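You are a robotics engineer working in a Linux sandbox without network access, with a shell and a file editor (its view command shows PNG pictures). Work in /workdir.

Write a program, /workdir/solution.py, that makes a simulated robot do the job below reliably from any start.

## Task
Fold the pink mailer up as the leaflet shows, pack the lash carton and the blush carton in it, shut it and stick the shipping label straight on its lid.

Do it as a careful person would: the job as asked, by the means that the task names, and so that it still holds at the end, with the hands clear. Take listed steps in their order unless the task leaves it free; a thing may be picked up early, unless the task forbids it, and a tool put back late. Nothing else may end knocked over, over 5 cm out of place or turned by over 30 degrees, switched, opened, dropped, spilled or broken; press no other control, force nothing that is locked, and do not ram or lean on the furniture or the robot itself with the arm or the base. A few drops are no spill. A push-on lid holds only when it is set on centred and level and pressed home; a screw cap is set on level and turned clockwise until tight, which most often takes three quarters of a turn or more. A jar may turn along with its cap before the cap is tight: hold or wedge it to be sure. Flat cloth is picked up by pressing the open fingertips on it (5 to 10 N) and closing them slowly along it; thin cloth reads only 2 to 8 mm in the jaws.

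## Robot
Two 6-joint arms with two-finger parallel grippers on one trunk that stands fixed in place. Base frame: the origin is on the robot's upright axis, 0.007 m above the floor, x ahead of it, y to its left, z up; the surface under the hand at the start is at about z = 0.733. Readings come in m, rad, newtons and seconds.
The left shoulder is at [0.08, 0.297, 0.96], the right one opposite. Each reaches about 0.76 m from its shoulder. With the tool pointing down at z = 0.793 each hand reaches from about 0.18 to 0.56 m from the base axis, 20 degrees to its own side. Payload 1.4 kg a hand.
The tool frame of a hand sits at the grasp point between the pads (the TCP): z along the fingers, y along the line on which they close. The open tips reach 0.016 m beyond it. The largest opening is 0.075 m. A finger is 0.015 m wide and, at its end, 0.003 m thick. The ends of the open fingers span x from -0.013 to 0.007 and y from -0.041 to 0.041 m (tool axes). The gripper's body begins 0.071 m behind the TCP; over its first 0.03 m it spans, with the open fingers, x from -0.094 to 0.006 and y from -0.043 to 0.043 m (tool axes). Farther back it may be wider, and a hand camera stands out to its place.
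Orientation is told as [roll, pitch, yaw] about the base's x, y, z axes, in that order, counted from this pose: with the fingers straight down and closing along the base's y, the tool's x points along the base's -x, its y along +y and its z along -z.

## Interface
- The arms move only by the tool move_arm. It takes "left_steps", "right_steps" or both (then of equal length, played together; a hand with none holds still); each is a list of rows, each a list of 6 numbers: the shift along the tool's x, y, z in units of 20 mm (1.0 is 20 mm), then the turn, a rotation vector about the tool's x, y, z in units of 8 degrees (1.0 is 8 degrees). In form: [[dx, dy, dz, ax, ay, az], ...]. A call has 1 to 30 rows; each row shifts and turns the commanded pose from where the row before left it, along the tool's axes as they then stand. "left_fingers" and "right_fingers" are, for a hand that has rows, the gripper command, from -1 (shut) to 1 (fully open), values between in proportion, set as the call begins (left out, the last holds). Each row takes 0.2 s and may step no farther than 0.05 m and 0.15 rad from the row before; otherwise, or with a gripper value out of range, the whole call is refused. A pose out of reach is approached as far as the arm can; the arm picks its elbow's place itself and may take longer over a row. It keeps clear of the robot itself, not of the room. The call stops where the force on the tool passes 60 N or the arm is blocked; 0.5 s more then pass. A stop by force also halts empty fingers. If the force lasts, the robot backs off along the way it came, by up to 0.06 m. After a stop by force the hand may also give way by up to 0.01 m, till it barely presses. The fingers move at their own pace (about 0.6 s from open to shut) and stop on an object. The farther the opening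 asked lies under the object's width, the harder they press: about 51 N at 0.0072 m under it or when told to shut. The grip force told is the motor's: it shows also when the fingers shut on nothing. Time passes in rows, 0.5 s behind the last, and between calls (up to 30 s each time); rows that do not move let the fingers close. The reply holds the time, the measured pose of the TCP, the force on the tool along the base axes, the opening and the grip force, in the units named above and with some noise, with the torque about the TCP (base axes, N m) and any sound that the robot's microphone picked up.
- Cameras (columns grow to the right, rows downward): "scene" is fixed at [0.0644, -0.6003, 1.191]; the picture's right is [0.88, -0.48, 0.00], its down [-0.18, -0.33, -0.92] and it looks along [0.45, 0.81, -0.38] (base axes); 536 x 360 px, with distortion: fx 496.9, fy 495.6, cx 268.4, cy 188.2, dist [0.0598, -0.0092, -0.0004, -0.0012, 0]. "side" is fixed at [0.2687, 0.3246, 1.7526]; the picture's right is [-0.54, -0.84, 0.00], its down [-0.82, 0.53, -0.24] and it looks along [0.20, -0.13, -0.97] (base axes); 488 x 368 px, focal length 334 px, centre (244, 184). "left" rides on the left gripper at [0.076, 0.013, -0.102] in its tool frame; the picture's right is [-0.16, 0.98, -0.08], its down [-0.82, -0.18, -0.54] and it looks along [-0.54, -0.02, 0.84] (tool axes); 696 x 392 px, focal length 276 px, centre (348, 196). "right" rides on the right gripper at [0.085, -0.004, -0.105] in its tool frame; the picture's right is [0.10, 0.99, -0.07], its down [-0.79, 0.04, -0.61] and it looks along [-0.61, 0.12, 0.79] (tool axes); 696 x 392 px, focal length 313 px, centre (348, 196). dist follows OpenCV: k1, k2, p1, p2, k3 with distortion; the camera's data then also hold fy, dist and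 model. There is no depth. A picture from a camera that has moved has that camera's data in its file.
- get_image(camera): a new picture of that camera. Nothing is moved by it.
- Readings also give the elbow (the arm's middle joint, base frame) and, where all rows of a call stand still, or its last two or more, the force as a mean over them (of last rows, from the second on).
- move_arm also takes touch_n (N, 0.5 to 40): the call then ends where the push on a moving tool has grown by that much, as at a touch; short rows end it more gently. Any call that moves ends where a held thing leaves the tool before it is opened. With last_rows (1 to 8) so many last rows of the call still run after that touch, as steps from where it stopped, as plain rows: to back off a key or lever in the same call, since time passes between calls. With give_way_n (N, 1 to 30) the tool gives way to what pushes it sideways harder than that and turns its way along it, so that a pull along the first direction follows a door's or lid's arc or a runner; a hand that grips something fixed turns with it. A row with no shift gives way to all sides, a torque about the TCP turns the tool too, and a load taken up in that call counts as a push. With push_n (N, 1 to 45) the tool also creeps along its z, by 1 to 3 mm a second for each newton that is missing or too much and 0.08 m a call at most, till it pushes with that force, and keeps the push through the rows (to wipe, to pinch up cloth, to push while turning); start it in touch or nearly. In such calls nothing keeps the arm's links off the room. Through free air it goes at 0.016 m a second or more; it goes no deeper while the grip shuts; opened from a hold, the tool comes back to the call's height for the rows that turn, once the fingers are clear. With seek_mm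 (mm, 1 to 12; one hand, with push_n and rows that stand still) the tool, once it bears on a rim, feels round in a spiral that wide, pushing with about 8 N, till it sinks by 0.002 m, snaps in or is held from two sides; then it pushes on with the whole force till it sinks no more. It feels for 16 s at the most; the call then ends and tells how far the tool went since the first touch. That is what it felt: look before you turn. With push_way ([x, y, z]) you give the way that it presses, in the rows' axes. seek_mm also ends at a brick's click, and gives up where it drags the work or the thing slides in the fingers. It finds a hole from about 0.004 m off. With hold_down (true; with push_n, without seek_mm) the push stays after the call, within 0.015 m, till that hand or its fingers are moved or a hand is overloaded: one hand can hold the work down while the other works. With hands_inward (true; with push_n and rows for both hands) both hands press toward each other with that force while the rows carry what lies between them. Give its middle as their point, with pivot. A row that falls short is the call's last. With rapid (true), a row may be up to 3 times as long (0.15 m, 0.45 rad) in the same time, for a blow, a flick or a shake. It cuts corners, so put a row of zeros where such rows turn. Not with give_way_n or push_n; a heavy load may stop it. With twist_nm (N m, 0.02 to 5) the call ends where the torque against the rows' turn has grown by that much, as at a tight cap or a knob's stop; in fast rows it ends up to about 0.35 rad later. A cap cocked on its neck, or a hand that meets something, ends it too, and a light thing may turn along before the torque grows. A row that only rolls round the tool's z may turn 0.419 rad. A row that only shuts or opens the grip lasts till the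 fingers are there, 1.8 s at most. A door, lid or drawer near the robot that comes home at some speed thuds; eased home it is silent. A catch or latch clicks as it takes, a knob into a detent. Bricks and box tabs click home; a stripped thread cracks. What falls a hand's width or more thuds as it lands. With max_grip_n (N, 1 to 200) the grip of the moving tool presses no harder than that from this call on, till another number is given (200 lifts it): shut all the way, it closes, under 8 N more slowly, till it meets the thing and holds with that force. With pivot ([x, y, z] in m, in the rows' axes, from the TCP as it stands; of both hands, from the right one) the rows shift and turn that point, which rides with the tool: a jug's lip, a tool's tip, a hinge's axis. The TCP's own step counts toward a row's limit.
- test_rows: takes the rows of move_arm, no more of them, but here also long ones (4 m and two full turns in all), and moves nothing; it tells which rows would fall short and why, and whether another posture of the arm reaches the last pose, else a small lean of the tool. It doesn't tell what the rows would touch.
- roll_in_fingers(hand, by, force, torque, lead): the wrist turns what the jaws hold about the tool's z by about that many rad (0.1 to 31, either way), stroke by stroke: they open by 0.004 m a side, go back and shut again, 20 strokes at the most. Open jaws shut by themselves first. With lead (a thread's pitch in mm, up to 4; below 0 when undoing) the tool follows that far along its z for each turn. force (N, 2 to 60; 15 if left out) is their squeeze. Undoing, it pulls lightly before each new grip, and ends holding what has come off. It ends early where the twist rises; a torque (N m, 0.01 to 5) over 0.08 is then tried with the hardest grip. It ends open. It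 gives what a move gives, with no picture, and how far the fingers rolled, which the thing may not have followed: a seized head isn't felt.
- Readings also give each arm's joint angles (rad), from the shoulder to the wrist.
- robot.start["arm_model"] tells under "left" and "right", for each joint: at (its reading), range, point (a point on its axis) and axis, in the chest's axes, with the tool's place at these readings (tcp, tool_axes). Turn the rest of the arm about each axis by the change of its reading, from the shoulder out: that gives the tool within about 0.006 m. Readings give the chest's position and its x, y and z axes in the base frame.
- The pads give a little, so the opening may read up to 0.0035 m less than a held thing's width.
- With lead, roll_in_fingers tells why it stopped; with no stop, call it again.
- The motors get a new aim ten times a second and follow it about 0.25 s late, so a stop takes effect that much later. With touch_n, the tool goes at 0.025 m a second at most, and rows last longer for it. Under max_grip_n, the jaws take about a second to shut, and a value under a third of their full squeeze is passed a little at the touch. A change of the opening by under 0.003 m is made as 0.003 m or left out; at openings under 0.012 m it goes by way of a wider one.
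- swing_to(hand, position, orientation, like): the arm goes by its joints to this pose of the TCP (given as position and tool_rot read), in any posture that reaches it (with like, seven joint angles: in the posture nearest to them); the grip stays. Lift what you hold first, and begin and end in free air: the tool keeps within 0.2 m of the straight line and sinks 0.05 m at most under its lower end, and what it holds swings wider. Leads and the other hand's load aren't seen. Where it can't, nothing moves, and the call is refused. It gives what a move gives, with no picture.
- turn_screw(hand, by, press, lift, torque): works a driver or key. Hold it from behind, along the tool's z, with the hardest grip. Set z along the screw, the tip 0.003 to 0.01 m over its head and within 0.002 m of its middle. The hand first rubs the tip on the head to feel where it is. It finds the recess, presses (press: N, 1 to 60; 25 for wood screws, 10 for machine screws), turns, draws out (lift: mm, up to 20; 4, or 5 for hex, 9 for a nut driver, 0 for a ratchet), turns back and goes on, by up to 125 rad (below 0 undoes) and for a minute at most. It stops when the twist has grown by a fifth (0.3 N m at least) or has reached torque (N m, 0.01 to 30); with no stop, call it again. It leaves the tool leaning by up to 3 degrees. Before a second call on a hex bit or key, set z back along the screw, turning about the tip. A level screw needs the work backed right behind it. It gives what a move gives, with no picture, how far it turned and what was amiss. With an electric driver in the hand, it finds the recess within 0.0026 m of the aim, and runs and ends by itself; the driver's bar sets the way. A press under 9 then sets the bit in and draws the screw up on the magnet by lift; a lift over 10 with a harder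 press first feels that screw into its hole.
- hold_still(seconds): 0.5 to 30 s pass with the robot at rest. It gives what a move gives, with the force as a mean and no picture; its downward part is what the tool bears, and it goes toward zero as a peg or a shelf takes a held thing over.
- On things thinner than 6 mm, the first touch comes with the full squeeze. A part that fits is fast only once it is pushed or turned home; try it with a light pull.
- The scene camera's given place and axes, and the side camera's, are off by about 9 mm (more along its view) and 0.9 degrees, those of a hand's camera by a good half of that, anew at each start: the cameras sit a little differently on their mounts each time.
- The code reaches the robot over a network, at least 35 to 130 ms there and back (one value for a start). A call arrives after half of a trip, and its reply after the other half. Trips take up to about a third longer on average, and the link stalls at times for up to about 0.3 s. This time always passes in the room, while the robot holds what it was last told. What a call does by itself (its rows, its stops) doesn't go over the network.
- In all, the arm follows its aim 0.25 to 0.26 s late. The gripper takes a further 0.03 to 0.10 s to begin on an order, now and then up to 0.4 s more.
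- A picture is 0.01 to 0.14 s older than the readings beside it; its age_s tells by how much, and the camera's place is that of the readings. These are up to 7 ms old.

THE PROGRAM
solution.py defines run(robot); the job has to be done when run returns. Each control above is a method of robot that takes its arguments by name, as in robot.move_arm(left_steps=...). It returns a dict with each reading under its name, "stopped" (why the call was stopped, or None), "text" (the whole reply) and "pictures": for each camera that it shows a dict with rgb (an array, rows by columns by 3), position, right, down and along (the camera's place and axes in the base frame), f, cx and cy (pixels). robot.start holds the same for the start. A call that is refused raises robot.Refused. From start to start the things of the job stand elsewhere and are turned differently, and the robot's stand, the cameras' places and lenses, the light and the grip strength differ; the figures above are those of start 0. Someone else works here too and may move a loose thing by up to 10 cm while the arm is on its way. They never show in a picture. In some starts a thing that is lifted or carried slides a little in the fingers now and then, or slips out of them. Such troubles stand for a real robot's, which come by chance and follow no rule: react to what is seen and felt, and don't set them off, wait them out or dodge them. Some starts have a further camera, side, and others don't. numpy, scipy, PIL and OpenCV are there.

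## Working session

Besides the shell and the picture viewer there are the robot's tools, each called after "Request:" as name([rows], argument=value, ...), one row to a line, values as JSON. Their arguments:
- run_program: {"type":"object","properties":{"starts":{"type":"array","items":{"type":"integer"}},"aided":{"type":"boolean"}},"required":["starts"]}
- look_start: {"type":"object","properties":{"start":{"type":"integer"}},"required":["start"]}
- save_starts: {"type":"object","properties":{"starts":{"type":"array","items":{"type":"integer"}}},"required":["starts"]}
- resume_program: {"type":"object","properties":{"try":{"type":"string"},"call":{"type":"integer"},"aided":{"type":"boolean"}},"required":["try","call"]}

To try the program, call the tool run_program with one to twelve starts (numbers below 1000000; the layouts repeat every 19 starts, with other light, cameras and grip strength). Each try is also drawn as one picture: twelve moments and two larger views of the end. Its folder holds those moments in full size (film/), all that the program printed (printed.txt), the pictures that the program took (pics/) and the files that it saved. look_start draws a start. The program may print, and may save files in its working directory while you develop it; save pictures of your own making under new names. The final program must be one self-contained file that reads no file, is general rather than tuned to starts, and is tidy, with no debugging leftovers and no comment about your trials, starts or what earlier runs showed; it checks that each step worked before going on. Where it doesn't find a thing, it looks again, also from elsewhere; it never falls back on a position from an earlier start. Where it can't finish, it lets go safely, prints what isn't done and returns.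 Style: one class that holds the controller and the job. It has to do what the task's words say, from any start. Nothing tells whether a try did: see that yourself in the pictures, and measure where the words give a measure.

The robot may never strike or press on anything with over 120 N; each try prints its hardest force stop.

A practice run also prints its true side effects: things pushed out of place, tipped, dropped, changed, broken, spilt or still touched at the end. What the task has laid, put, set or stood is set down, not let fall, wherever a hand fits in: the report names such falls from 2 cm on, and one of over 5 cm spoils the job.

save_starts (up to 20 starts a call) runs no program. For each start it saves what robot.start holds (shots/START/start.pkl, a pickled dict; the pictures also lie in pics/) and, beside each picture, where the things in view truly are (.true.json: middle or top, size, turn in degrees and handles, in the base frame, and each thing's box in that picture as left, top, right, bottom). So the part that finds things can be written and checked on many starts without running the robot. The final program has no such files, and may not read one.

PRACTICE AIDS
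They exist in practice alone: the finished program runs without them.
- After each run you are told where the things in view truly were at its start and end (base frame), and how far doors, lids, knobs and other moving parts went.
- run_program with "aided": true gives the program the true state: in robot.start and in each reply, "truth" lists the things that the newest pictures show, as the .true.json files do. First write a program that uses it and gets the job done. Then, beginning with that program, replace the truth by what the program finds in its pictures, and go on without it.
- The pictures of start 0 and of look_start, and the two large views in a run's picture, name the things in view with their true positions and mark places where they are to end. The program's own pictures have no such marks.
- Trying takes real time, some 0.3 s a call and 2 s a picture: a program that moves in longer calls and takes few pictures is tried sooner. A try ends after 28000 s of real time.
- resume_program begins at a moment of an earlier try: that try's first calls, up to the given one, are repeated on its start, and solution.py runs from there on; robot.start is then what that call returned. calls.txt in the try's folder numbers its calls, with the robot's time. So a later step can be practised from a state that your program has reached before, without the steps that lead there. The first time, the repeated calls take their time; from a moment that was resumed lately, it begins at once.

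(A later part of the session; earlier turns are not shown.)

```bash
cd /workdir && for r in runs/10[23]*; do awk '/\] 140 /{p=1;h=substr($4,1,1)} p&&/seen/{print h,$0;p=0}' $r/out.txt; done | python3 -c "
import sys,re
for l in sys.stdin:
    h=l[0]; e=re.findall(h+r'[bf]e([+-]\d+)',l); t=re.findall(h+r'[bf]e=(-?\d+)',l); print(t[-1] if int(t[-1])>30 else t[0],*e,sep='',end=' ')
"; echo; for s in 308 321; do echo $s; awk '/state.*placed/{p=1} p{print} /TROUBLE/{exit}' runs/103_start$s/out.txt | H='liw|riw|lwt|rwt|row|rfe|llw' W=100 ./y.sh | head -34; done
```

```text
86 87 90 82 84 87 89 82 88 88 88 89 90 82 86 88 90-4 84 88 87 88 81 86 88 90 84 85 89 90 84 85 85-5 89 82 89 87 86 84 88 87 90 84 87 89-8 89+4 84 88 87 90 83 85 88 88 82 86 87 87 82 85 86 90 84 85 88 90 82 88 88 90 83 91+5 57 84 85 90 83 88 86 89 81 
308
== state 90 placed
91 hold r[1 4 5] w0.0 box[0 0 0] 0 
93 V l[-3 0 -1] w0.0 box[0 0 0] 0 lbe=42
95 before l[0 -2 -3] w30.0 box[0 0 0] 0 lbe=17
96 in l[2 -1 -3] w30.0 box[0 0 0] 0 lbe=17
97 under l[1 -3 -6] w30.0 box[0 0 0] 0 lbe=36
98 grip l[3 -2 -2] w2.2 box[0 1 0] 0 lbe=42
99 58 l[1 -2 -1] w2.2 box[1 1 0] 1 bw=58 lbe=42
101 free l[1 -2 0] w2.2 box[1 1 1] 1 bw=30 lbe=43
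103 drawn l[1 -1 0] w2.2 box[2 0 1] 0 bw=30 lbe=42
104 hold r[-1 6 12] w0.0 box[1 1 0] 0 bw=30 lbe=43
105 off l[2 -3 -7] w26.3 box[1 1 0] 0 bw=22 lbe=21
110 seen 2% lbe+4 box[1 -1 0] 0 bw=22 lbe=21
112 V l[30 5 -10] w0.0 box[4 7 0] 7 bw=22 lbe=21
114 before l[1 -1 -1] w30.0 box[4 7 0] 7 bw=22 lbe=21
115 in l[4 -5 -2] w30.0 box[4 7 0] 7 bw=22 lbe=21
116 under l[6 -5 0] w30.0 box[4 7 0] 7 bw=22 lbe=21
117 grip l[3 -2 0] w0.0 box[4 7 0] 7 bw=22 lbe=21
123 seen 2% box[1 -1 0] 0 bw=22 lbe=21
125 V l[38 10 -9] w0.0 box[5 7 0] 8 bw=21 lbe=21
127 before l[2 -5 -2] w30.0 box[5 7 0] 8 bw=21 lbe=21
128 in l[3 -2 1] w30.0 box[5 7 0] 8 bw=21 lbe=21
129 under l[5 -5 0] w30.0 box[5 7 0] 8 bw=21 lbe=21
130 grip l[2 -3 -1] w0.0 box[5 7 0] 8 bw=21 lbe=21
136 seen 2% box[1 -1 0] 0 bw=21 lbe=21
 ! 138 169.2 ['the left forearm leant on something, up to 6 N']
138 V l[38 17 -7] w0.0 box[2 5 0] 8 bw=21 lbe=21
 ! 139 170.8 ['the left forearm leant on something, up to 5 N']
140 before l[3 9 -2] w30.0 box[2 5 0] 8 bw=21 lbe=21
141 in l[5 4 1] w30.0 box[2 5 0] 8 bw=21 lbe=21
142 under l[4 -3 0] w30.0 box[2 5 0] 8 bw=21 lbe=21
143 grip l[2 0 -1] w0.0 box[2 5 0] 8 bw=21 lbe=21
 ! 144 178.0 ["left hand out of reach, approached as far as the arm can: row 5 (row 5: the arm would
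TROUBLE let_go:1205 <take_ear:1269 <raise_front_wall:1299 <raise_walls:1762 a move fell short (out o
321
== state 105 placed
106 hold r[2 2 1] w0.0 box[-2 0 0] 0 
108 V l[-2 4 0] w0.0 box[-1 0 0] 0 lbe=45
110 before l[1 1 -3] w30.0 box[-1 0 0] 0 lbe=18
111 in l[4 0 -3] w30.0 box[-1 0 0] 0 lbe=18
112 under l[-1 -3 -10] w30.0 box[-1 0 0] 0 lbe=34
113 grip l[3 0 -2] w2.1 box[-1 0 0] 0 lbe=42
114 58 l[0 -2 -3] w2.1 box[-1 0 0] 0 bw=55 lbe=42
116 free l[1 -3 -2] w2.1 box[-1 0 0] 0 bw=28 lbe=43
118 drawn l[1 1 -1] w2.1 box[-1 1 0] -1 bw=29 lbe=43
119 hold r[-4 5 7] w0.0 box[-2 1 0] -1 bw=29 lbe=44
120 off l[0 1 -11] w26.1 box[-2 1 0] -1 bw=21 lbe=21
125 seen 3% box[2 0 0] 0 bw=21 lbe=21
127 V l[33 11 -9] w0.0 box[5 2 0] 3 bw=21 lbe=21
129 before l[0 0 -3] w30.0 box[5 2 0] 3 bw=21 lbe=21
130 in l[2 -1 -1] w30.0 box[5 2 0] 3 bw=21 lbe=21
131 under l[3 0 -1] w30.0 box[5 2 0] 3 bw=21 lbe=21
132 grip l[1 1 0] w0.0 box[5 2 0] 3 bw=21 lbe=21
138 seen 3% lfe+7 box[2 -1 0] 0 bw=21 lbe=21
140 V l[40 15 -8] w0.0 box[6 5 0] 5 bw=20 lbe=21
142 before l[-1 2 -3] w30.0 box[6 5 0] 5 bw=20 lbe=21
143 in l[1 3 -2] w30.0 box[6 5 0] 5 bw=20 lbe=21
144 under l[2 -1 -3] w30.0 box[6 5 0] 5 bw=20 lbe=21
145 grip l[0 0 -2] w0.0 box[6 5 0] 5 bw=20 lbe=21
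151 seen 3% lfe+4 box[1 1 0] 0 bw=20 lbe=21
153 V l[35 14 -7] w0.0 box[-1 4 0] 6 bw=20 lbe=21
155 before l[1 3 -3] w30.0 box[-1 4 0] 6 bw=20 lbe=21
156 in l[3 3 -1] w30.0 box[-1 4 0] 6 bw=20 lbe=21
157 under l[4 0 -1] w30.0 box[-1 4 0] 6 bw=20 lbe=21
158 grip l[1 2 -3] w0.0 box[-1 4 0] 6 bw=20 lbe=21
164 seen 3% box[1 0 0] 0 bw=20 lbe=21
166 V l[41 16 -6] w0.0 box[6 3 0] 3 bw=19 lbe=21
168 before l[0 5 -3] w30.0 box[6 3 0] 3 bw=19 lbe=21
169 in l[2 2 -2] w30.0 box[6 3 0] 3 bw=19 lbe=21
```

```bash
cd /workdir && wc -l src/*.py && cat src/b_core.py && cat src/h_job.py
```

```text
   421 src/a_head.py
   169 src/b_core.py
   142 src/c_calib.py
   188 src/c_see.py
   118 src/c_track.py
   122 src/d_plan.py
   316 src/e_fold.py
    72 src/f_lid.py
   138 src/f_pack.py
    54 src/g_label.py
   164 src/h_job.py
     4 src/z_run.py
  1908 total
class MailerJob:
    """The controller of both arms and the job that they do."""

    def __init__(self, robot):
        self.robot = robot
        self.reading = robot.start
        self.aim = {hand: self.read_tool(hand) for hand in SIDE}
        self.errors = {hand: np.zeros(12) for hand in SIDE}
        self.trim = {hand: np.zeros(6) for hand in SIDE}
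        self.goal = {hand: (self.aim[hand] @ pose(TIP), SLACK) for hand in SIDE}
        self.load = {hand: SLACK for hand in SIDE}
        pictures = robot.start["pictures"]
        self.mount = {hand: invert(self.aim[hand]) @ camera_pose(pictures[hand]) for hand in SIDE}
        self.fixed_eye = {name: camera_pose(pictures[name]) for name in pictures if name not in SIDE}
        self.table = 740.0
        self.middle = 0.0
        self.box = self.held = pose((400, 0, self.table))
        self.label = self.corner = None
        self.cartons, self.places, self.way_back = {}, {}, {}
        self.rolled, self.adrift = set(), set()
        self.angles = dict.fromkeys(PANELS, 0.0)
        self.heard = []
        self.colours, self.unhidden = {}, {}

    # ---------------------------------------------------------------- readings

    def read_tool(self, hand):
        rot = Rotation.from_euler("xyz", self.reading[hand + "_tool_rot"]).as_matrix() @ DOWN
        return pose(1000 * np.asarray(self.reading[hand + "_position"]), rot)

    def read_joints(self, hand):
        return arm_joints(hand, self.read_tool(hand))[0]

    def tool(self, hand):
        joints = self.read_joints(hand)
        if self.goal[hand][1].any():
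            joints -= GIVE * (arm_joints(hand, self.aim[hand])[0] - self.trim[hand] - joints)
        return true_tool(hand, joints, self.errors[hand])

    def tip(self, hand):
        """The pose of the point midway between the fingertips."""
        return self.tool(hand) @ pose(TIP)

    def opening(self, hand):
        return 1000 * self.reading[hand + "_gripper_width"]

    def force(self, hand):
        return np.asarray(self.reading[hand + "_wrist_force"], float)

    def look(self, camera):
        view = dict(self.robot.get_image(camera=camera)["pictures"][camera], name=camera)
        if camera in SIDE:
            view.update(joints=self.read_joints(camera), eye=self.tool(camera) @ self.mount[camera])
        else:
            view.update(eye=self.fixed_eye[camera])
        return view

    # ---------------------------------------------------------------- motion

    def motor_joints(self, hand, tip):
        """The joint readings at which the fingertips truly have this pose."""
        wanted = tip @ pose(-TIP)
        target = arm_joints(hand, wanted)[0]
        joints = target
        for _ in range(2):
            joints = joints + target - arm_joints(hand, true_tool(hand, joints, self.errors[hand]))[0]
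        return joints

    def command(self, hand, tip, push):
        """The tool pose to ask for, so that the soft arm has its fingertips at tip while they push with push."""
        possible = within_reach(hand, tip, self.read_joints(hand))
        gap = invert(tip) @ possible
        if np.linalg.norm(gap[:3, 3]) > 10 or np.linalg.norm(to_rotvec(gap[:3, :3])) > 0.5:
            raise RuntimeError(f"the {hand} hand can't reach {tip[:3, 3].round()}")
        bent(self, hand, gap)
        joints = self.motor_joints(hand, possible)
        frames = arm_frames(hand, joints)
        strain = joint_torques(frames, tip[:3, 3], *push) * (1 + GIVE) / STIFFNESS
        lead = np.linalg.norm((arm_frames(hand, joints + strain)[6] - frames[6])[:3, 3])
        joints += self.trim[hand] + strain * MOST_LEAD / max(lead, MOST_LEAD)
        frames = arm_frames(hand, np.clip(joints, LOW + 0.04, HIGH - 0.04))
        return pose((max(0, -body_gap(frames)), 0, 0)) @ frames[6]

    def braced(self, hand, tip, push):
        """The path point at which a hand that holds the mailer down meets the other hand's sideways push."""
        here, force = self.goal[hand][0], -0.8 * push[0] * [1, 1, 0]
        twist = np.cross((tip - here)[:3, 3], force) * [0, 0, self.opening(hand) > 1]
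        return here, self.load[hand] + [force, twist]

    def move(self, fingers=None, speed=150, squeeze=None, **paths):
        """Takes the hands together through lists of (fingertip pose, push), at most at speed in mm/s.

        A hand that has no list and holds the mailer down pushes back against the other.
        """
        self.load.update({hand: path[-1][1] for hand, path in paths.items()})
        for hand in set(SIDE) - set(paths):
            if self.load[hand][0, 2] < 0.1 - HOLD and self.goal[hand][0][2, 3] < self.table + 60:
                paths[hand] = [self.braced(hand, *point) for point in paths[OTHER[hand]]]
        stops = {hand: [] for hand in paths}
        for index in range(max(map(len, paths.values()))):
            goals = {hand: path[min(index, len(path) - 1)] for hand, path in paths.items()}
            count = 1
            for hand, (tip, push) in goals.items():
                step = invert(self.goal[hand][0]) @ tip
                count = max(count, np.linalg.norm(step[:3, 3]) / (0.2 * speed),
                            np.linalg.norm(to_rotvec(step[:3, :3])) / 0.125,
                            np.linalg.norm(push[0] - self.goal[hand][1][0]) / 6)
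            count = int(np.ceil(count))
            for hand, (tip, push) in goals.items():
                start, load = self.goal[hand]
                stops[hand] += [self.command(hand, on_the_way(hand, start, tip, i / count), load + (push - load) * i / count)
                                for i in range(1, count + 1)]
                self.goal[hand] = (tip, push)
        options = {hand + "_fingers": width / 37.5 - 1 for hand, width in (fingers or {}).items()}
        self.send(stops, options if squeeze is None else dict(options, max_grip_n=squeeze))

    def send(self, stops, options):
        """Turns commanded tool poses into rows and plays them; a call that ends as the jaws' load gives way goes on."""
        rows, served = {hand: [] for hand in stops}, []
        for index, aims in enumerate(zip(*stops.values())):
            steps = [invert(self.aim[hand]) @ aim for hand, aim in zip(stops, aims)]
            count = int(max(max(np.linalg.norm(s[:3, 3]) / 48, np.linalg.norm(to_rotvec(s[:3, :3])) / 0.147)
                            for s in steps)) + 1
            served += [index] * count
            for hand, aim, step in zip(stops, aims, steps):
                spin = to_rotvec(step[:3, :3]) / count
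                rows[hand] += [np.r_[from_rotvec(-i * spin) @ step[:3, 3] / count / 20, spin / (8 * DEG)].tolist()
                               for i in range(count)]
                self.aim[hand] = aim
        for first in range(0, len(served), 30):
            self.note(self.robot.move_arm(**{h + "_steps": r[first:first + 30] for h, r in rows.items()}, **options))
            why = self.reading["stopped"] or ("out of reach" if "out of reach" in self.reading["text"] else None)
            if why:
                self.aim.update({hand: self.read_tool(hand) for hand in stops})
                self.adrift |= set(stops)
                slip = re.search(r"row (\d+).*left the tool", why)
                if slip:
                    index = served[first + int(slip[1]) - 1]
                    return self.send({hand: aims[index:] for hand, aims in stops.items()}, options)
                for hand in stops:
                    self.goal[hand], self.trim[hand], self.load[hand] = (self.tip(hand), SLACK), np.zeros(6), SLACK
                raise RuntimeError(f"a move fell short ({why})")

    def anchor(self, hand):
        """In free air, brings the arm's own command back in step with the aim; a stop leaves them apart."""
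        place, rot = self.aim[hand][:3, 3] / 1000, Rotation.from_matrix(self.aim[hand][:3, :3] @ DOWN).as_euler("xyz")
        with suppress(self.robot.Refused):
            self.note(self.robot.swing_to(hand=hand, position=place.tolist(), orientation=rot.tolist(),
                                          like=list(self.reading[hand + "_joint angles"])))
            self.adrift.remove(hand)

    def note(self, reply):
        self.reading = reply
        self.heard += [line for line in reply["text"].splitlines() if "click" in line or "thud" in line]

    def clicked(self):
        return any("click" in sound for sound in self.heard)

    def settle(self, *hands, within=1.0):
        """In free air, corrects the commands for what friction and weight keep the hands from their goals."""
        for _ in range(3):
            off = [h for h in hands if np.linalg.norm(self.tip(h)[:3, 3] - self.goal[h][0][:3, 3]) > within]
            if not off:
                break
            for hand in off:
                miss = self.motor_joints(hand, self.goal[hand][0]) - self.read_joints(hand)
                self.trim[hand] = np.clip(self.trim[hand] + 0.8 * miss, -0.04, 0.04)
            self.move(**{hand: [self.goal[hand]] for hand in off})


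    # ---------------------------------------------------------------- the job, stage by stage

    def survey(self):
        self.look_round(self.calibrate())
        self.find_label()
        self.plan_places(); dprint({k: v[:2, 3].round().tolist() for k, v in self.places.items()}, self.corner[:2, 3])

    def lay_out(self):
        self.clear_room()
        self.locate(SIDE)
        self.bring_blank()

    def raise_walls(self):
        angles = self.angles
        if max(angles["front"], angles["back"]) < 12:
            self.bring_blank()
            self.bend_back_wall(self.places["walls"])
            self.locate(["left"], {"back": 22, "left back ear": 22})
            require(angles["back"] >= 12, "the back wall stayed flat")
        if angles["front"] < 20:
            self.raise_front_wall()
        else:
            self.take_front_wall("right", partial(self.on_front_wall, "right", max(40, angles["front"])))
        self.crease_front_wall()
        self.raise_back_wall()
        self.leave_front_wall("right")
        self.locate(SIDE, {"front": 61, "back": 90, "lid": -32, "left back ear": -41, "right back ear": -41, "left front ear": 16})
        require(angles["front"] > 40 and angles["back"] > 70, "a wall sprang back too far")

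    def build_side(self, hand):
        angles, outer, inner = self.angles, hand + " outer", hand + " inner"
        self.hold_front_wall(OTHER[hand], self.places[hand])
        self.locate([hand])
        self.heard = []
        if angles[outer] < 75:
            for wall in ("back", "front") * 3:
                if angles[f"{hand} {wall} ear"] < 50:
                    self.fold_ear(hand, wall)
                    self.locate([hand], {f"{hand} {wall} ear": 85})
            require(min(angles[hand + " back ear"], angles[hand + " front ear"]) >= 50, "an ear sprang back too far")
            if angles[outer] < 28:
                if not self.rolled:
                    self.right_back_wall(hand)
                self.lift_side(hand)
                self.locate([hand], {outer: 44})
                require(angles[outer] >= 28, "the outer wall stayed down")
            self.roll_side(hand)
            self.lock_side(hand)
        for tries in range(3):
            self.locate([hand], {outer: 90, inner: 86})
            require(angles[outer] >= 75, "the inner wall did not lock")
            self.press_ridge(hand)
            if self.clicked() or tries == 2:
                break
            self.lock_side(hand, above=True)
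        self.leave_front_wall(OTHER[hand])
        self.locate(SIDE, {outer: 90, inner: 90})
        require(angles[outer] >= 75, "the side came open again")
        loose = set(self.loose_creases()) | {hand + " top"}
        self.rolled.add(hand)
        angles.update(dict.fromkeys(loose - set(self.loose_creases()), 90))

    def pack(self):
        self.move(right=[self.near("right", (-260, -80, 150), slant(20, 25), slant(90, -120))])
        shifts = dict.fromkeys(CARTONS, 0)
        for _ in range(12):
            juts = self.look_into_tray()
            name = next((name for name in CARTONS if juts.get(name, np.inf) > 5 + 1.5 * shifts[name]), None)
            if name is None:
                return self.locate(SIDE)
            if name in juts:
                self.shift_carton(name)
                shifts[name] += 1
            else:
                self.bring_carton(name)
        raise RuntimeError("a carton is not in its place in the tray")

    def bend_flaps(self, hand):
        """Folds the lid's wing on a hand's side; the right hand then creases the tuck flap too."""
        angles, wing = self.angles, hand + " wing"
        self.hold_front_wall(OTHER[hand], self.places["lid"] if hand == "left" else None)
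        self.locate([hand])
        if angles[wing] < 40:
            self.turn_wing(hand)
        for _ in range(3):
            if angles[wing] < 83:
                self.fold_wing(hand)
                self.locate([hand], {wing: 85})
        require(angles[wing] >= 83, "the wing sprang back too far")
        if hand == "right":
            self.fold_tuck(hand)
        self.leave_front_wall(OTHER[hand])
        self.locate(SIDE, {"lid": 0, "tuck": 44} if hand == "right" else ())
        require(hand == "left" or angles["tuck"] > 25, "the tuck flap sprang back too far")

    def shut(self):
        if self.angles["lid"] < 25:
            self.shut_lid("left")
            self.angles["tuck"] = 90
            self.locate(SIDE, {"lid": 90})
        if 68 < self.angles["lid"] <= 86:
            self.move(speed=100, left=[self.on_top(0, -35, *step) for step in ((60,), (0,), (0, 12), (0, 12), (0, 12), (0,), (60,))])
            self.locate(SIDE, {"lid": 90})
        require(self.angles["lid"] > 84, "the lid is not home")

    def stick_label(self):
        if not self.label_on_lid():
            self.lay_label(*self.take_label())
            require(self.label_on_lid(), "the label does not lie straight on the lid")

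    def label_on_lid(self):
        views = self.look_from(left=self.on_top(25, 0, 70))
        label = self.trace_label(views, self.box @ pose((0, 0, LID_TOP)), hidden=-99); cartons(self); dprint('on lid', label is not None and ((invert(self.box) @ label)[:2, 3], wrap(yaw_of(label) - yaw_of(self.box)) / DEG))
        self.move(speed=220, left=[self.stand_by("left")])
        return label is not None and abs(wrap(yaw_of(label) - yaw_of(self.box))) < 8 * DEG

    def back_off(self):
        """Puts back what a hand carries, lets go of the mailer and takes both hands clear."""
        for hand in sorted(SIDE, key=lambda name: -self.load[name][0, 2]):
            with suppress(RuntimeError):
                if hand in self.way_back:
                    self.move(speed=100, **{hand: self.rise(hand, 90) + self.way_back.pop(hand)})
            with suppress(RuntimeError):
                here = self.tip(hand)
                self.move(fingers={hand: min(75, self.opening(hand) + 30)}, **{hand: [(here, SLACK)] * 3})
                self.move(**{hand: [(here @ pose((0, 0, -45)), SLACK)]})
            with suppress(RuntimeError):
                self.move(**{hand: self.rise(hand)})
            with suppress(RuntimeError):
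                self.move(**{hand: [self.stand_by(hand)]})

    def stages(self):
        return {"finding the things": self.survey,
                "laying the blank out": self.lay_out,
                "raising the front and back walls": self.raise_walls,
                "folding the right side": partial(self.build_side, "right"),
                "folding the left side": partial(self.build_side, "left"),
                "packing the cartons": self.pack,
                "folding the left wing": partial(self.bend_flaps, "left"),
                "folding the right wing and the tuck flap": partial(self.bend_flaps, "right"),
                "shutting the lid": self.shut,
                "sticking the label on": self.stick_label}

    def attempt(self, name, stage):
        """Does a stage; after a trouble it backs off, sees how things stand and tries again. Tells whether it worked."""
        for tries in range(4):
            try:
                if tries and self.places:
                    self.locate(SIDE, self.angles)
                stage()
                return True
            except (RuntimeError, self.robot.Refused) as trouble:
                print(f"Trouble while {name}: {trouble}."); troubled(self)
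                self.back_off()
        return False

    def work(self):
        stages = self.stages()
        for index, (name, stage) in enumerate(stages.items()):
            if not self.attempt(name, stage):
                print("Not done: " + ", ".join(list(stages)[index:]) + ".")
                return
        print("The mailer is folded, packed, shut and labelled.")
```

```bash
cd /workdir && cat src/e_fold.py
```

```text
    # ---------------------------------------------------------------- path points on the mailer

    def near(self, hand, place, along, camera=(0, -1, 0), push=(0, 0, 0), pad=(0, 0, 0), on=BASE, at=None):
        """A path point in the mailer's frame, given for the left hand and mirrored for the right.

        pad leads from place to the middle of the jaws; on is a panel's frame that carries it all along.
        """
        mirror = np.diag([SIDE[hand], 1, 1])
        flip = mirror @ on[:3, :3]
        rot = aimed(flip @ along, flip @ camera)
        shift = rot[:, 1] * np.sign(rot[:, 1] @ flip @ pad) * np.linalg.norm(pad)
        return spot(self.box, mirror @ carry(on, place) + shift, rot, mirror @ push, None if at is None else mirror @ at)

    def panel(self, name, **angles):
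        """A panel's frame in the mailer's, with some creases at other angles; wing stands for the left wing."""
        return folded({**self.angles, **angles, "left wing": angles.get("wing", 0)})[name]

    def place_of(self, hand):
        """Where a hand's fingertips are in the mailer's frame, mirrored for the right hand."""
        return carry(invert(self.box), self.tip(hand)[:3, 3]) * [SIDE[hand], 1, 1]

    def lag(self, hand):
        """How far a hand's fingertips are from their goal, along the base's axes."""
        return (self.tip(hand) - self.goal[hand][0])[:3, 3]

    def shifted(self, hand, by):
        """The path point, without a push, that lies by so much (mailer's axes, mirrored) from the hand's goal."""
        return pose(self.box[:3, :3] @ (np.array([SIDE[hand], 1, 1]) * by)) @ self.goal[hand][0], SLACK

    def rise(self, hand, height=110):
        """Path points that take the load off a hand and raise it clear of the walls."""
        return [self.shifted(hand, (0, 0, 0)), self.shifted(hand, (0, -10, max(0, height - self.place_of(hand)[2])))]

    def on_floor(self, z, press=0):
        return self.near("right", (0, 26, z), slant(32, 2), slant(90, -192), (0, 0, -press))

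    def hold_floor(self):
        """Presses the mailer's floor on the table with the right hand's shut fingers."""
        self.move(fingers={"right": 0}, speed=200, right=[self.on_floor(z) for z in (60, 10, 4)] + [self.on_floor(4, 25)]); status(self, "hold", "right")

    def let_go(self, hand, back, width=30):
        """Takes the load off a hand, opens it to width and draws it back."""
        if self.load[hand].any():
            self.move(**{hand: [self.shifted(hand, (0, 0, 0))]})
        self.move(fingers={hand: width}, **{hand: [self.shifted(hand, by) for by in ((0, 0, 0), (0, 0, 0), back)]})

    def grip(self, hand, force=200):
        """Shuts the jaws where they are; gives the width of what they hold."""
        for _ in range(3):
            self.move(fingers={hand: 0}, squeeze=force, **{hand: [self.goal[hand]] * (2 if force > 50 else 4)})
            if self.reading[hand + "_finger_force"] > 1.2:
                break
        return self.opening(hand)

    def grip_card(self, hand, name):
        require(1 < self.grip(hand) < 12, f"the {hand} hand missed the {name}")

    # ---------------------------------------------------------------- folding the tray

    def by_edge(self, hand, crease, y, pitch=0.0):
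        """Gives a function for path points on arcs about the crease of a side panel that lies flat."""
        def arc(radius, angle, lean, inward=0, lift=0, pad=0, z=0):
            c, s = np.cos(angle * DEG), np.sin(angle * DEG)
            return self.near(hand, (crease - radius * c, y, z + radius * s), slant(lean, 0) + [0, pitch, 0], pad=(pad, 0, 0),
                             push=(inward * c + lift * s, 0, lift * c - inward * s))
        return arc

    def prise(self, hand, arc, length, push, top=46):
        """Bends a flat side panel up by its cut edge, so that it stays ajar."""
        self.move(fingers={hand: 0}, speed=200, **{hand: [arc(length + 8, 0, 3, z=z) for z in (60, 8)]})
        path = [arc(length + 8, 0, 3, 0, -4)] * 2 + [arc(length + 4, 0, 3, 3, -4), arc(length, 0, 3, push + 0.5, -4), arc(length, 0, 3, push, -1)]
        path += [arc(length, a, 3 - 0.4 * a, push, 1.6 * min(1, a / 13)) for a in np.array([0, 0.1, 0.25, 0.5, 0.75, 1]) * top]
        self.move(speed=100, **{hand: path})
        status(self, "V", hand)
        self.move(fingers={hand: 0}, **{hand: [arc(length + 2, top - 6, -10), arc(length + 20, top - 16, 5)]})

    def pinch(self, hand, arc, length, depth=26):
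        """Gets a finger under a panel that is ajar and pinches it."""
        self.move(fingers={hand: 30}, **{hand: [arc(length + 20, 16, 35, pad=15), arc(length + 12, 0, 48, pad=15, z=10)]})
        status(self, "before", hand)
        self.move(speed=60, **{hand: [arc(length - 10, 0, 48, 1, 0, 15, z=9)]})
        status(self, "in", hand)
        self.move(speed=80, **{hand: [arc(length - 14, 28, 48, 2, 1, 15), arc(length - depth, 42, 48, 1, 1, 15)]})
        status(self, "under", hand)
        self.move(fingers={hand: 0}, squeeze=200, speed=40, **{hand: [arc(length - depth, 42, 48)]})
        status(self, "grip", hand)
        return self.opening(hand) > 1

    def on_front_wall(self, hand, angle, push=(0, 0, 0), back=0, lift=0, x=-45, lean=30, draw=1 / 3, at=None):
        """The path point at which a hand has the front wall between its jaws."""
        along = slant(90, 90 - lean)
        return self.near(hand, (x, -82.5, CARD / 2) - back * along, along, (-1, 0, 0), push,
                         on=pose((0, -lift * draw, lift)) @ folded({"front": angle})["front"], at=at)

    def on_wing(self, wall, lid=0, push=(0, 0, 0), depth=0, lift=0, tilt=0, dip=30, rake=11, gap=0, at=None):
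        """The path point at which the left hand has the lid's wing between its jaws, the floor tilted about its front edge."""
        frame = pose((0, -56.5 - lift / 3, lift), turn(0, tilt * DEG)) @ pose((0, 56.5, 0))
        frame = frame @ folded({"back": wall - tilt, "lid": lid})["lid"]
        along = turn(1, rake * DEG) @ slant(90, -dip)
        return self.near("left", (-96, 184, CARD / 2) + depth * along, along, (0, -1, 0), push, (0, 0, gap / 2), frame, at)

    def take_ear(self, wall, pitch):
        """Pinches a wall's left ear; gives a function for path points that swing the wall."""
        way = PANELS[wall][1][1]
        for push in (5.8, 7, 8, 7):
            self.prise("left", self.by_edge("left", -95, 82 * way), 52, push)
            if self.pinch("left", self.by_edge("left", -95, 90 * way, pitch), 52):
                break
            self.let_go("left", (-40, 0, 50))
            self.locate(["left"], {f"left {wall} ear": 0})
        else:
            raise RuntimeError(f"the {wall} wall's ear could not be pinched")
        grasp = invert(self.box) @ self.tip("left")

        def point(angle, push=(0, 0, 0), back=0):
            tip = folded({wall: angle})[wall] @ grasp @ pose((0, 0, -back))
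            return spot(self.box, tip[:3, 3], tip[:3, :3], push)
        return point

    def bend_back_wall(self, target):
        """Bends the back wall up a little by its left ear, and draws the blank by that ear to a pose."""
        self.hold_floor()
        ear = self.take_ear("back", -0.2)
        self.move(left=[ear(15, (0, -0.5, 2)), ear(35, (0, -1, 1.5)), ear(58, (0, -1, 1)), ear(58, (0, 0, -3))]); status(self, 58, "left"); snap(self, "l")
        self.move(left=[ear(30, (0, 0, -1))])
        self.move(speed=200, right=[self.on_floor(4), self.on_floor(60)]); status(self, "free", "left")
        self.box = target
        self.move(speed=120, left=[ear(30)], right=[self.on_floor(60)])
        trim = self.trim["left"]
        self.settle("left", within=3); status(self, "drawn", "left")
        self.hold_floor()
        self.trim["left"] = trim
        self.move(fingers={"left": 26}, left=[ear(30, back=back) for back in (0, 0, 0, 50)]); status(self, "off", "left")

    def raise_front_wall(self):
        """Pulls the front wall up by its left ear and takes it over with the right hand."""
        if not self.load["right"].any():
            self.hold_floor()
        ear = self.take_ear("front", 0.45)
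        self.move(left=[ear(15, (0, 0.5, 2)), ear(32, (0, 1, 1.5)), ear(52, (0, 1, 1)), ear(52, (0, 0, -3))]); status(self, 50, "left")
        self.move(fingers={"right": 34}, speed=200, right=self.rise("right", 80) + [self.on_front_wall("right", 56, back=66)]); status(self, "over", "left")
        self.move(speed=100, right=[self.on_front_wall("right", 50, back=55), self.on_front_wall("right", 50)]); snap(self, "f")
        self.grip_card("right", "front wall"); status(self, "pinch", "right")
        self.move(fingers={"left": 26}, left=[ear(50, back=back) for back in (0, 0, 0, 50)]); status(self, "off", "left")

    def take_front_wall(self, hand, point):
        """Pinches the front wall once it stands up; point gives the hand's path points for how far back it is."""
        self.move(fingers={hand: 42}, speed=200, **{hand: [self.aside(hand), point(back=66)]})
        self.move(**{hand: [point()]})
        self.grip_card(hand, "front wall"); status(self, "grip", hand)

    def crease_front_wall(self):
        """Bends the front wall well beyond upright with the right hand, so that it stays up."""
        wall = lambda angle, press=0: self.on_front_wall("right", angle, (0, 0, -press), at=(-30, -15, 0))
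        self.move(right=[wall(70, 6)] + [wall(130, 6)] * 4, left=[self.shifted("left", (-30, 0, 20))]); status(self, "bent", "right"); snap(self, "r t")
        self.move(right=[wall(90, 2), wall(64)])

    def raise_back_wall(self):
        """Swings the blank up by a wing of its lid, pinches that wing and creases the back wall between both hands."""
        wall = lambda *a, **k: self.on_front_wall("right", *a, **k)
        low = lambda x, y, z: self.near("left", (x, y, z), slant(53, 5), pad=(0, 0, 36))
        swing = [(46, 5, 8, 36, -4, 27, 24, 0), (50, 10, 22, 55, 10, 22, 6, 0), (54, 15, 37, 74, 22, 15, 6, 15), (56, 15, 48, 90, 30, 11, 6, 15)]
        self.box = self.box @ pose((0, -30, 0))
        way = [low(-190, 170, 70), low(-175, 185, 14), low(-96, 190, 14)]
        if self.angles["back"] > 38:
            way, swing = [self.on_wing(self.angles["back"], self.angles["lid"], depth=depth, dip=10, rake=22) for depth in (-70, 0)], []
        self.move(fingers={"left": 72}, speed=200, right=[wall(46)], left=[self.shifted("left", (-20, 0, 40))] + way[:-1]); status(self, "by", "left")
        self.move(speed=100, left=way[-1:]); status(self, "in", "left")
        for front, lift, tilt, angle, dip, rake, gap, away in swing:
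            self.box, pull = self.box @ pose((0, away, 0)), 1.3 * slant(180 + angle, 90)
            self.move(fingers={"left": gap + 3}, left=[self.on_wing(angle, 0, pull, 0, lift, tilt, dip, rake, gap)],
                      right=[wall(front, 0.3 * pull, lift=lift)]); status(self, "swung", "left", "right")
        self.grip_card("left", "lid's wing"); status(self, "lid", "left", "right")
        depth = self.place_of("left")[0] + 96 + self.place_of("right")[0] + 45

        def bend(*steps):
            paths = {"left": [], "right": []}
            for front, lift, tilt, angle, lid, pull, press in steps:
                push = np.array([0, -pull, -press])
                at = (-25, 20, 70 + lift + 1.5 * tilt) if lift else carry(folded({"back": angle})["back"], (-70, 112, 0))
                paths["left"].append(self.on_wing(angle, lid, push, depth, lift, tilt, at=at))
                paths["right"].append(wall(front, -push, lift=lift, at=at) if lift else wall(front, (0, pull, -3), at=(-70, -56.5, 0)))
            self.move(**paths); status(self, f"bend {steps[-1][3:]}", "left", "right"); snap(self, "l")

        bend((62, 25, 30, 96, 0, 4.5, 2.5), (66, 38, 10, 104, 0, 5.5, 3.5), (60, 48, -14, 126, -4, 10, 6))
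        bend((60, 12, 0, 140, -14, 11, 7))
        bend((60, 0, 0, 142, -22, 8, 13), (62, 0, 0, 142, -42, 4, 18))
        bend((62, 0, 0, 148, -50, 2, 28))
        for _ in range(7):
            height = self.lag("left")[2]
            self.note(self.robot.hold_still(seconds=7)); status(self, "held", "left", "right")
            if height - 1.5 < self.lag("left")[2] < -10:
                break
        bend((62, 0, 0, 135, -45, 0, 7), (62, 0, 0, 100, -26, 0.5, 0))
        self.move(fingers={"left": 40}, left=[self.on_wing(94, -24, depth=depth - out) for out in (0, 0, 60)]); status(self, "off", "left")

    def holding(self, hand, angle, press=0, lift=0, back=0):
        """The path point at which a hand holds the mailer by its front wall."""
        x, lean, short = (-32, 44, 24) if hand in self.rolled else (-40, 40, 6)
        tip, push = self.on_front_wall(hand, angle, (0, 0, -press), back + short, lift, x, lean, 0, (-25, -48, 0))
        return self.held @ invert(self.box) @ tip, push

    def upright(self):
        """The angle at which the front wall is held; leaning in, it would be in the way of the first inner wall."""
        return 89.5 if self.rolled else 86.5

    def hold_front_wall(self, hand, target=None):
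        """Pinches the front wall, takes the mailer to a pose and presses it on the table with that wall upright."""
        angle, self.held = self.angles["front"], self.box
        self.take_front_wall(hand, partial(self.holding, hand, angle))
        if target is not None:
            up, self.box, self.held = self.holding(hand, angle - 5, lift=8), target, target
            self.move(**{hand: [up] + [self.holding(hand, angle - 5, lift=8)] * 2})
        self.move(speed=80, **{hand: [self.holding(hand, angle, 2), self.holding(hand, self.upright(), HOLD)]}); status(self, "hold", hand)
        require(self.opening(hand) > 1, "the front wall slipped out of the jaws")
        self.angles["front"] = self.upright()

    def leave_front_wall(self, hand):
        self.let_go(hand, (-30, 0, 55), 34)
        self.move(speed=200, **{hand: [self.aside(hand)]})

    def fold_ear(self, hand, wall):
        way, name = 1 if wall == "back" else -1, f"left {wall} ear"
        keys = ((self.angles[wall], 46, -10, -72), (88, 49, 50, -42), (88, 48, 84, -97), (85, 51, 87, -87)) if way > 0 else (
            (self.angles[wall], 45, 50, -150), (86, 45, 35, -140), (84, 40, 18, -128), (80, 34, 5, -120))

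        def point(angle, pull=0, gap=4, up=0, radius=39):
            tilt, lean, heading, camera = (np.interp(angle, (0, 55, 95, 140), values) for values in zip(*keys))
            frame = folded({wall: tilt, name: angle})[name]
            return self.near(hand, carry(frame, (-95 - radius, way * (76 + 7 * way), -gap)) + [0, 0, up], slant(lean, heading), slant(90, camera), frame[:3, :3] @ [pull / 4, 0, pull])
        start = min(40, self.angles[f"{hand} {wall} ear"])
        self.move(fingers={hand: 0}, speed=200, **{hand: [point(0, 0, 5, 60, 90), point(min(0, start), 0, 19 + 5 * way, 6, 72), point(start, 0, 19 + 5 * way, 4)]}); status(self, "at", hand)
        self.move(speed=100, **{hand: [point(a, 0.6 + a / 50) for a in (15, 35, 55, 75, 95)]}); status(self, 90, hand)
        self.move(speed=100, **{hand: [point(120, 2.8)] + [point(150, 3.2)] * 3}); status(self, 140, hand); snap(self, "t")
        self.move(**{hand: [point(125, 1), point(100, up=8), point(75, up=14), point(60, gap=14, up=16)]}); status(self, "off", hand)
        self.move(**{hand: [self.shifted(hand, (-70, 0, 30))]})

    def on_strip(self, hand, outer, ridge, radius, lean, pull=0, gap=0, z=-3, pitch=0.55):
        frame = folded({"left outer": outer, "left top": ridge / 2, "left inner": ridge / 2})["left inner"]
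        return self.near(hand, carry(frame, (-168 - radius, -12, z)), slant(lean, 0) + [0, pitch, 0], push=frame[:3, :3] @ [0, 0, pull], pad=(-gap / 2, 0, 0))

    def right_back_wall(self, hand):
        """Pulls the back wall upright by the ear that is folded in."""
        ear = carry(folded({"left back ear": self.angles[hand + " back ear"]})["left back ear"], (-128, 88, CARD / 2))

        def point(wall, back=0, *push):
            return self.near(hand, ear - back * along, along, (0, 0, 1), *push, on=self.panel("back", back=wall))

        along, wall = unit((0.1, -1, -0.6)), self.angles["back"]
        self.move(fingers={hand: 34}, speed=200, **{hand: [point(wall, back) for back in (60, 45, 0)]}); status(self, "astride", hand)
        self.grip(hand, 10)
        self.move(**{hand: [point(100, 0, (0, -0.7, -2))] * 3}); status(self, "pulled", hand)
        self.move(fingers={hand: 34}, **{hand: [point(96, back) for back in (0, 0, 60)]})

    def lift_side(self, hand):
        """Takes a side's strip between the jaws while the other hand lifts the mailer, and bends it up at its foot."""
        def point(outer, ridge, lift=0, pull=0, gap=0, back=0):
            frame, along = folded({"left outer": outer, "left top": ridge / 2, "left inner": ridge / 2})["left inner"], unit((1, 0.6, 0))
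            return self.near(hand, (-205, -12, CARD / 2) - back * along, along, push=frame[:3, :3] @ [-pull, 0, lift], pad=(0, 0, gap / 2), on=frame)
        low = lambda x, z: self.near(hand, (x, -12, z), slant(50, 0) + [0, 0.6, 0], pad=(0, 0, 33))
        other = OTHER[hand]
        lifted = partial(self.holding, other, 90 if self.rolled else 44, 0)
        self.move(fingers={hand: 66}, speed=200, **{hand: [low(-255, 80), low(-250, 10)]}); status(self, "by", hand)
        self.move(**{other: [lifted(42)]})
        self.move(**{other: [lifted(42 - np.clip(self.lag(other)[2], -12, 0))]}); status(self, "lifted", other); snap(self, "F")
        self.move(speed=100, **{hand: [low(-200, 10)]}); status(self, "at", hand)
        self.move(speed=80, **{other: [lifted(0), self.holding(other, self.upright(), HOLD)]})
        self.move(fingers={hand: 0}, squeeze=200, **{hand: [point(10, 28, 1, 1, 50), point(16, 24, 2, 1, 20), point(22, 18, 3, 1)]}); status(self, "pinch", hand, other)
        self.move(**{hand: [point(a, r, 3.5, 1.5) for a, r in ((36, 10), (55, 5), (75, 3), (92, 3), (92, 3), (92, 3))]}); status(self, "up", hand, other); snap(self, "f")
        self.move(**{hand: [point(70, 0, 1), point(50, 0)]})
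        self.move(fingers={hand: 30}, **{hand: [point(50, 0, back=back) for back in (0, 0, 45)]}); status(self, "off", hand, other)

    def roll_side(self, hand):
        """Stands a side's outer wall up and bends the strip over the ears, so that it ends between the open jaws."""
        point = partial(self.on_strip, hand)
        outer, ridge = self.angles[f"{hand} outer"], self.angles[f"{hand} top"] + self.angles[f"{hand} inner"]
        if ridge > 75:
            ridge, lean = max(100, ridge), lambda angle: 15 + 0.6 * (90 - angle)
            self.move(fingers={hand: 62}, **{hand: [point(outer, ridge, 38, lean(outer), 0, 62, z) for z in (-60, -20, -3)]}); status(self, "astride", hand)
            self.move(fingers={hand: 48}, speed=60, **{hand: [point(a, ridge, 38, lean(a), 1, 42) for a in np.linspace(outer, 92, 6)]}); status(self, "up", hand)
            return
        self.move(fingers={hand: 0}, **{hand: [point(outer, ridge, 85, 40, z=-22), point(outer, ridge, 33, 46, z=-18)]}); status(self, "under", hand)
        self.move(**{hand: [point(a, ridge + 4, 33, 46 - (a - 55) * 0.75, (a - 45) / 25) for a in (62, 76, 90)]}); status(self, "up", hand); snap(self, "f")
        self.move(fingers={hand: 64}, **{hand: [point(90, ridge + 12, 37, 18, 1.8, g) for g in (10, 37, 64)]}); status(self, "open", hand)
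        self.move(**{hand: [point(90, max(a, ridge + 12), 42, 18, 4, 64) for a in (30, 55)]}); status(self, 55, hand)
        self.move(fingers={hand: 58}, **{hand: [point(90, a, 38, 8, 4, 58) for a in (80, 105)]}); status(self, 105, hand); snap(self, "f")

    def lock_side(self, hand, above=False):
        """Squeezes a side's inner wall against the outer one, rocking to lift its tabs over the floor, and presses them in."""
        def astride(z, gap, press, y=2, pitch=0.7, lean=0):
            return self.near(hand, (-100 + gap / 2, y, z), (lean, pitch, -1), push=(0, 0, -press), at=(-95, -25, 63) if press > 10 else None)

        if above:
            self.move(fingers={hand: 44}, **{hand: [astride(90, 24, 0, -25), astride(18, 24, 0, -2)]})
        else:
            for gap, z, press in ((48, 39, 5), (38, 26, 5), (29, 17, 1)):
                self.move(fingers={hand: gap}, squeeze=200, **{hand: [astride(z, gap, press, 12 - gap / 2, 0.8 - gap / 200)]}); status(self, gap, hand)
        require(self.lag(hand)[2] < 22, "the jaws did not get astride the side wall")
        rocking = [astride(18, 24 - 14 * share, -1, -2, 0.66, 0.13 * np.sin(np.pi * share)) for share in np.linspace(-0.2, 1.1, 14).clip(0, 1)]
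        for squeeze in (24, 36, 200, 200):
            if self.opening(hand) > 13:
                self.move(fingers={hand: 0}, squeeze=squeeze, **{hand: rocking}); status(self, f"soft {squeeze}", hand)
        if 6 < self.opening(hand) < 13:
            for width, squeeze, press in ((0, 7, 14), (0, 200, 12), (0, 7, 14), (12.5, 7, 16), (12.5, 7, 22)):
                if not self.clicked():
                    self.move(fingers={hand: width}, squeeze=squeeze, **{hand: [astride(12, 10, p) for p in (2, 2, 4, press, press, press, 2)]}); status(self, f"pressed {press}", hand)
        self.move(**{hand: [astride(14, 10, 0)]})
        self.let_go(hand, (0, -20, 90), 40)

    def press_ridge(self, hand):
        """Presses the tabs of a rolled side home."""
        point = lambda z, press=0: self.near(hand, (-89, -8, z), (0.08, 0.45, -1), (-1, 0, 0), (0, 0, -press))
        self.move(fingers={hand: 0}, speed=200, **{hand: [self.aside(hand), point(90), point(74)]})
        for press in (6, 15, 25):
            self.move(**{hand: [point(66, press)] * 2}); status(self, press, hand)
        self.move(speed=200, **{hand: [point(68), point(100), self.aside(hand)]}); status(self, "off")
```

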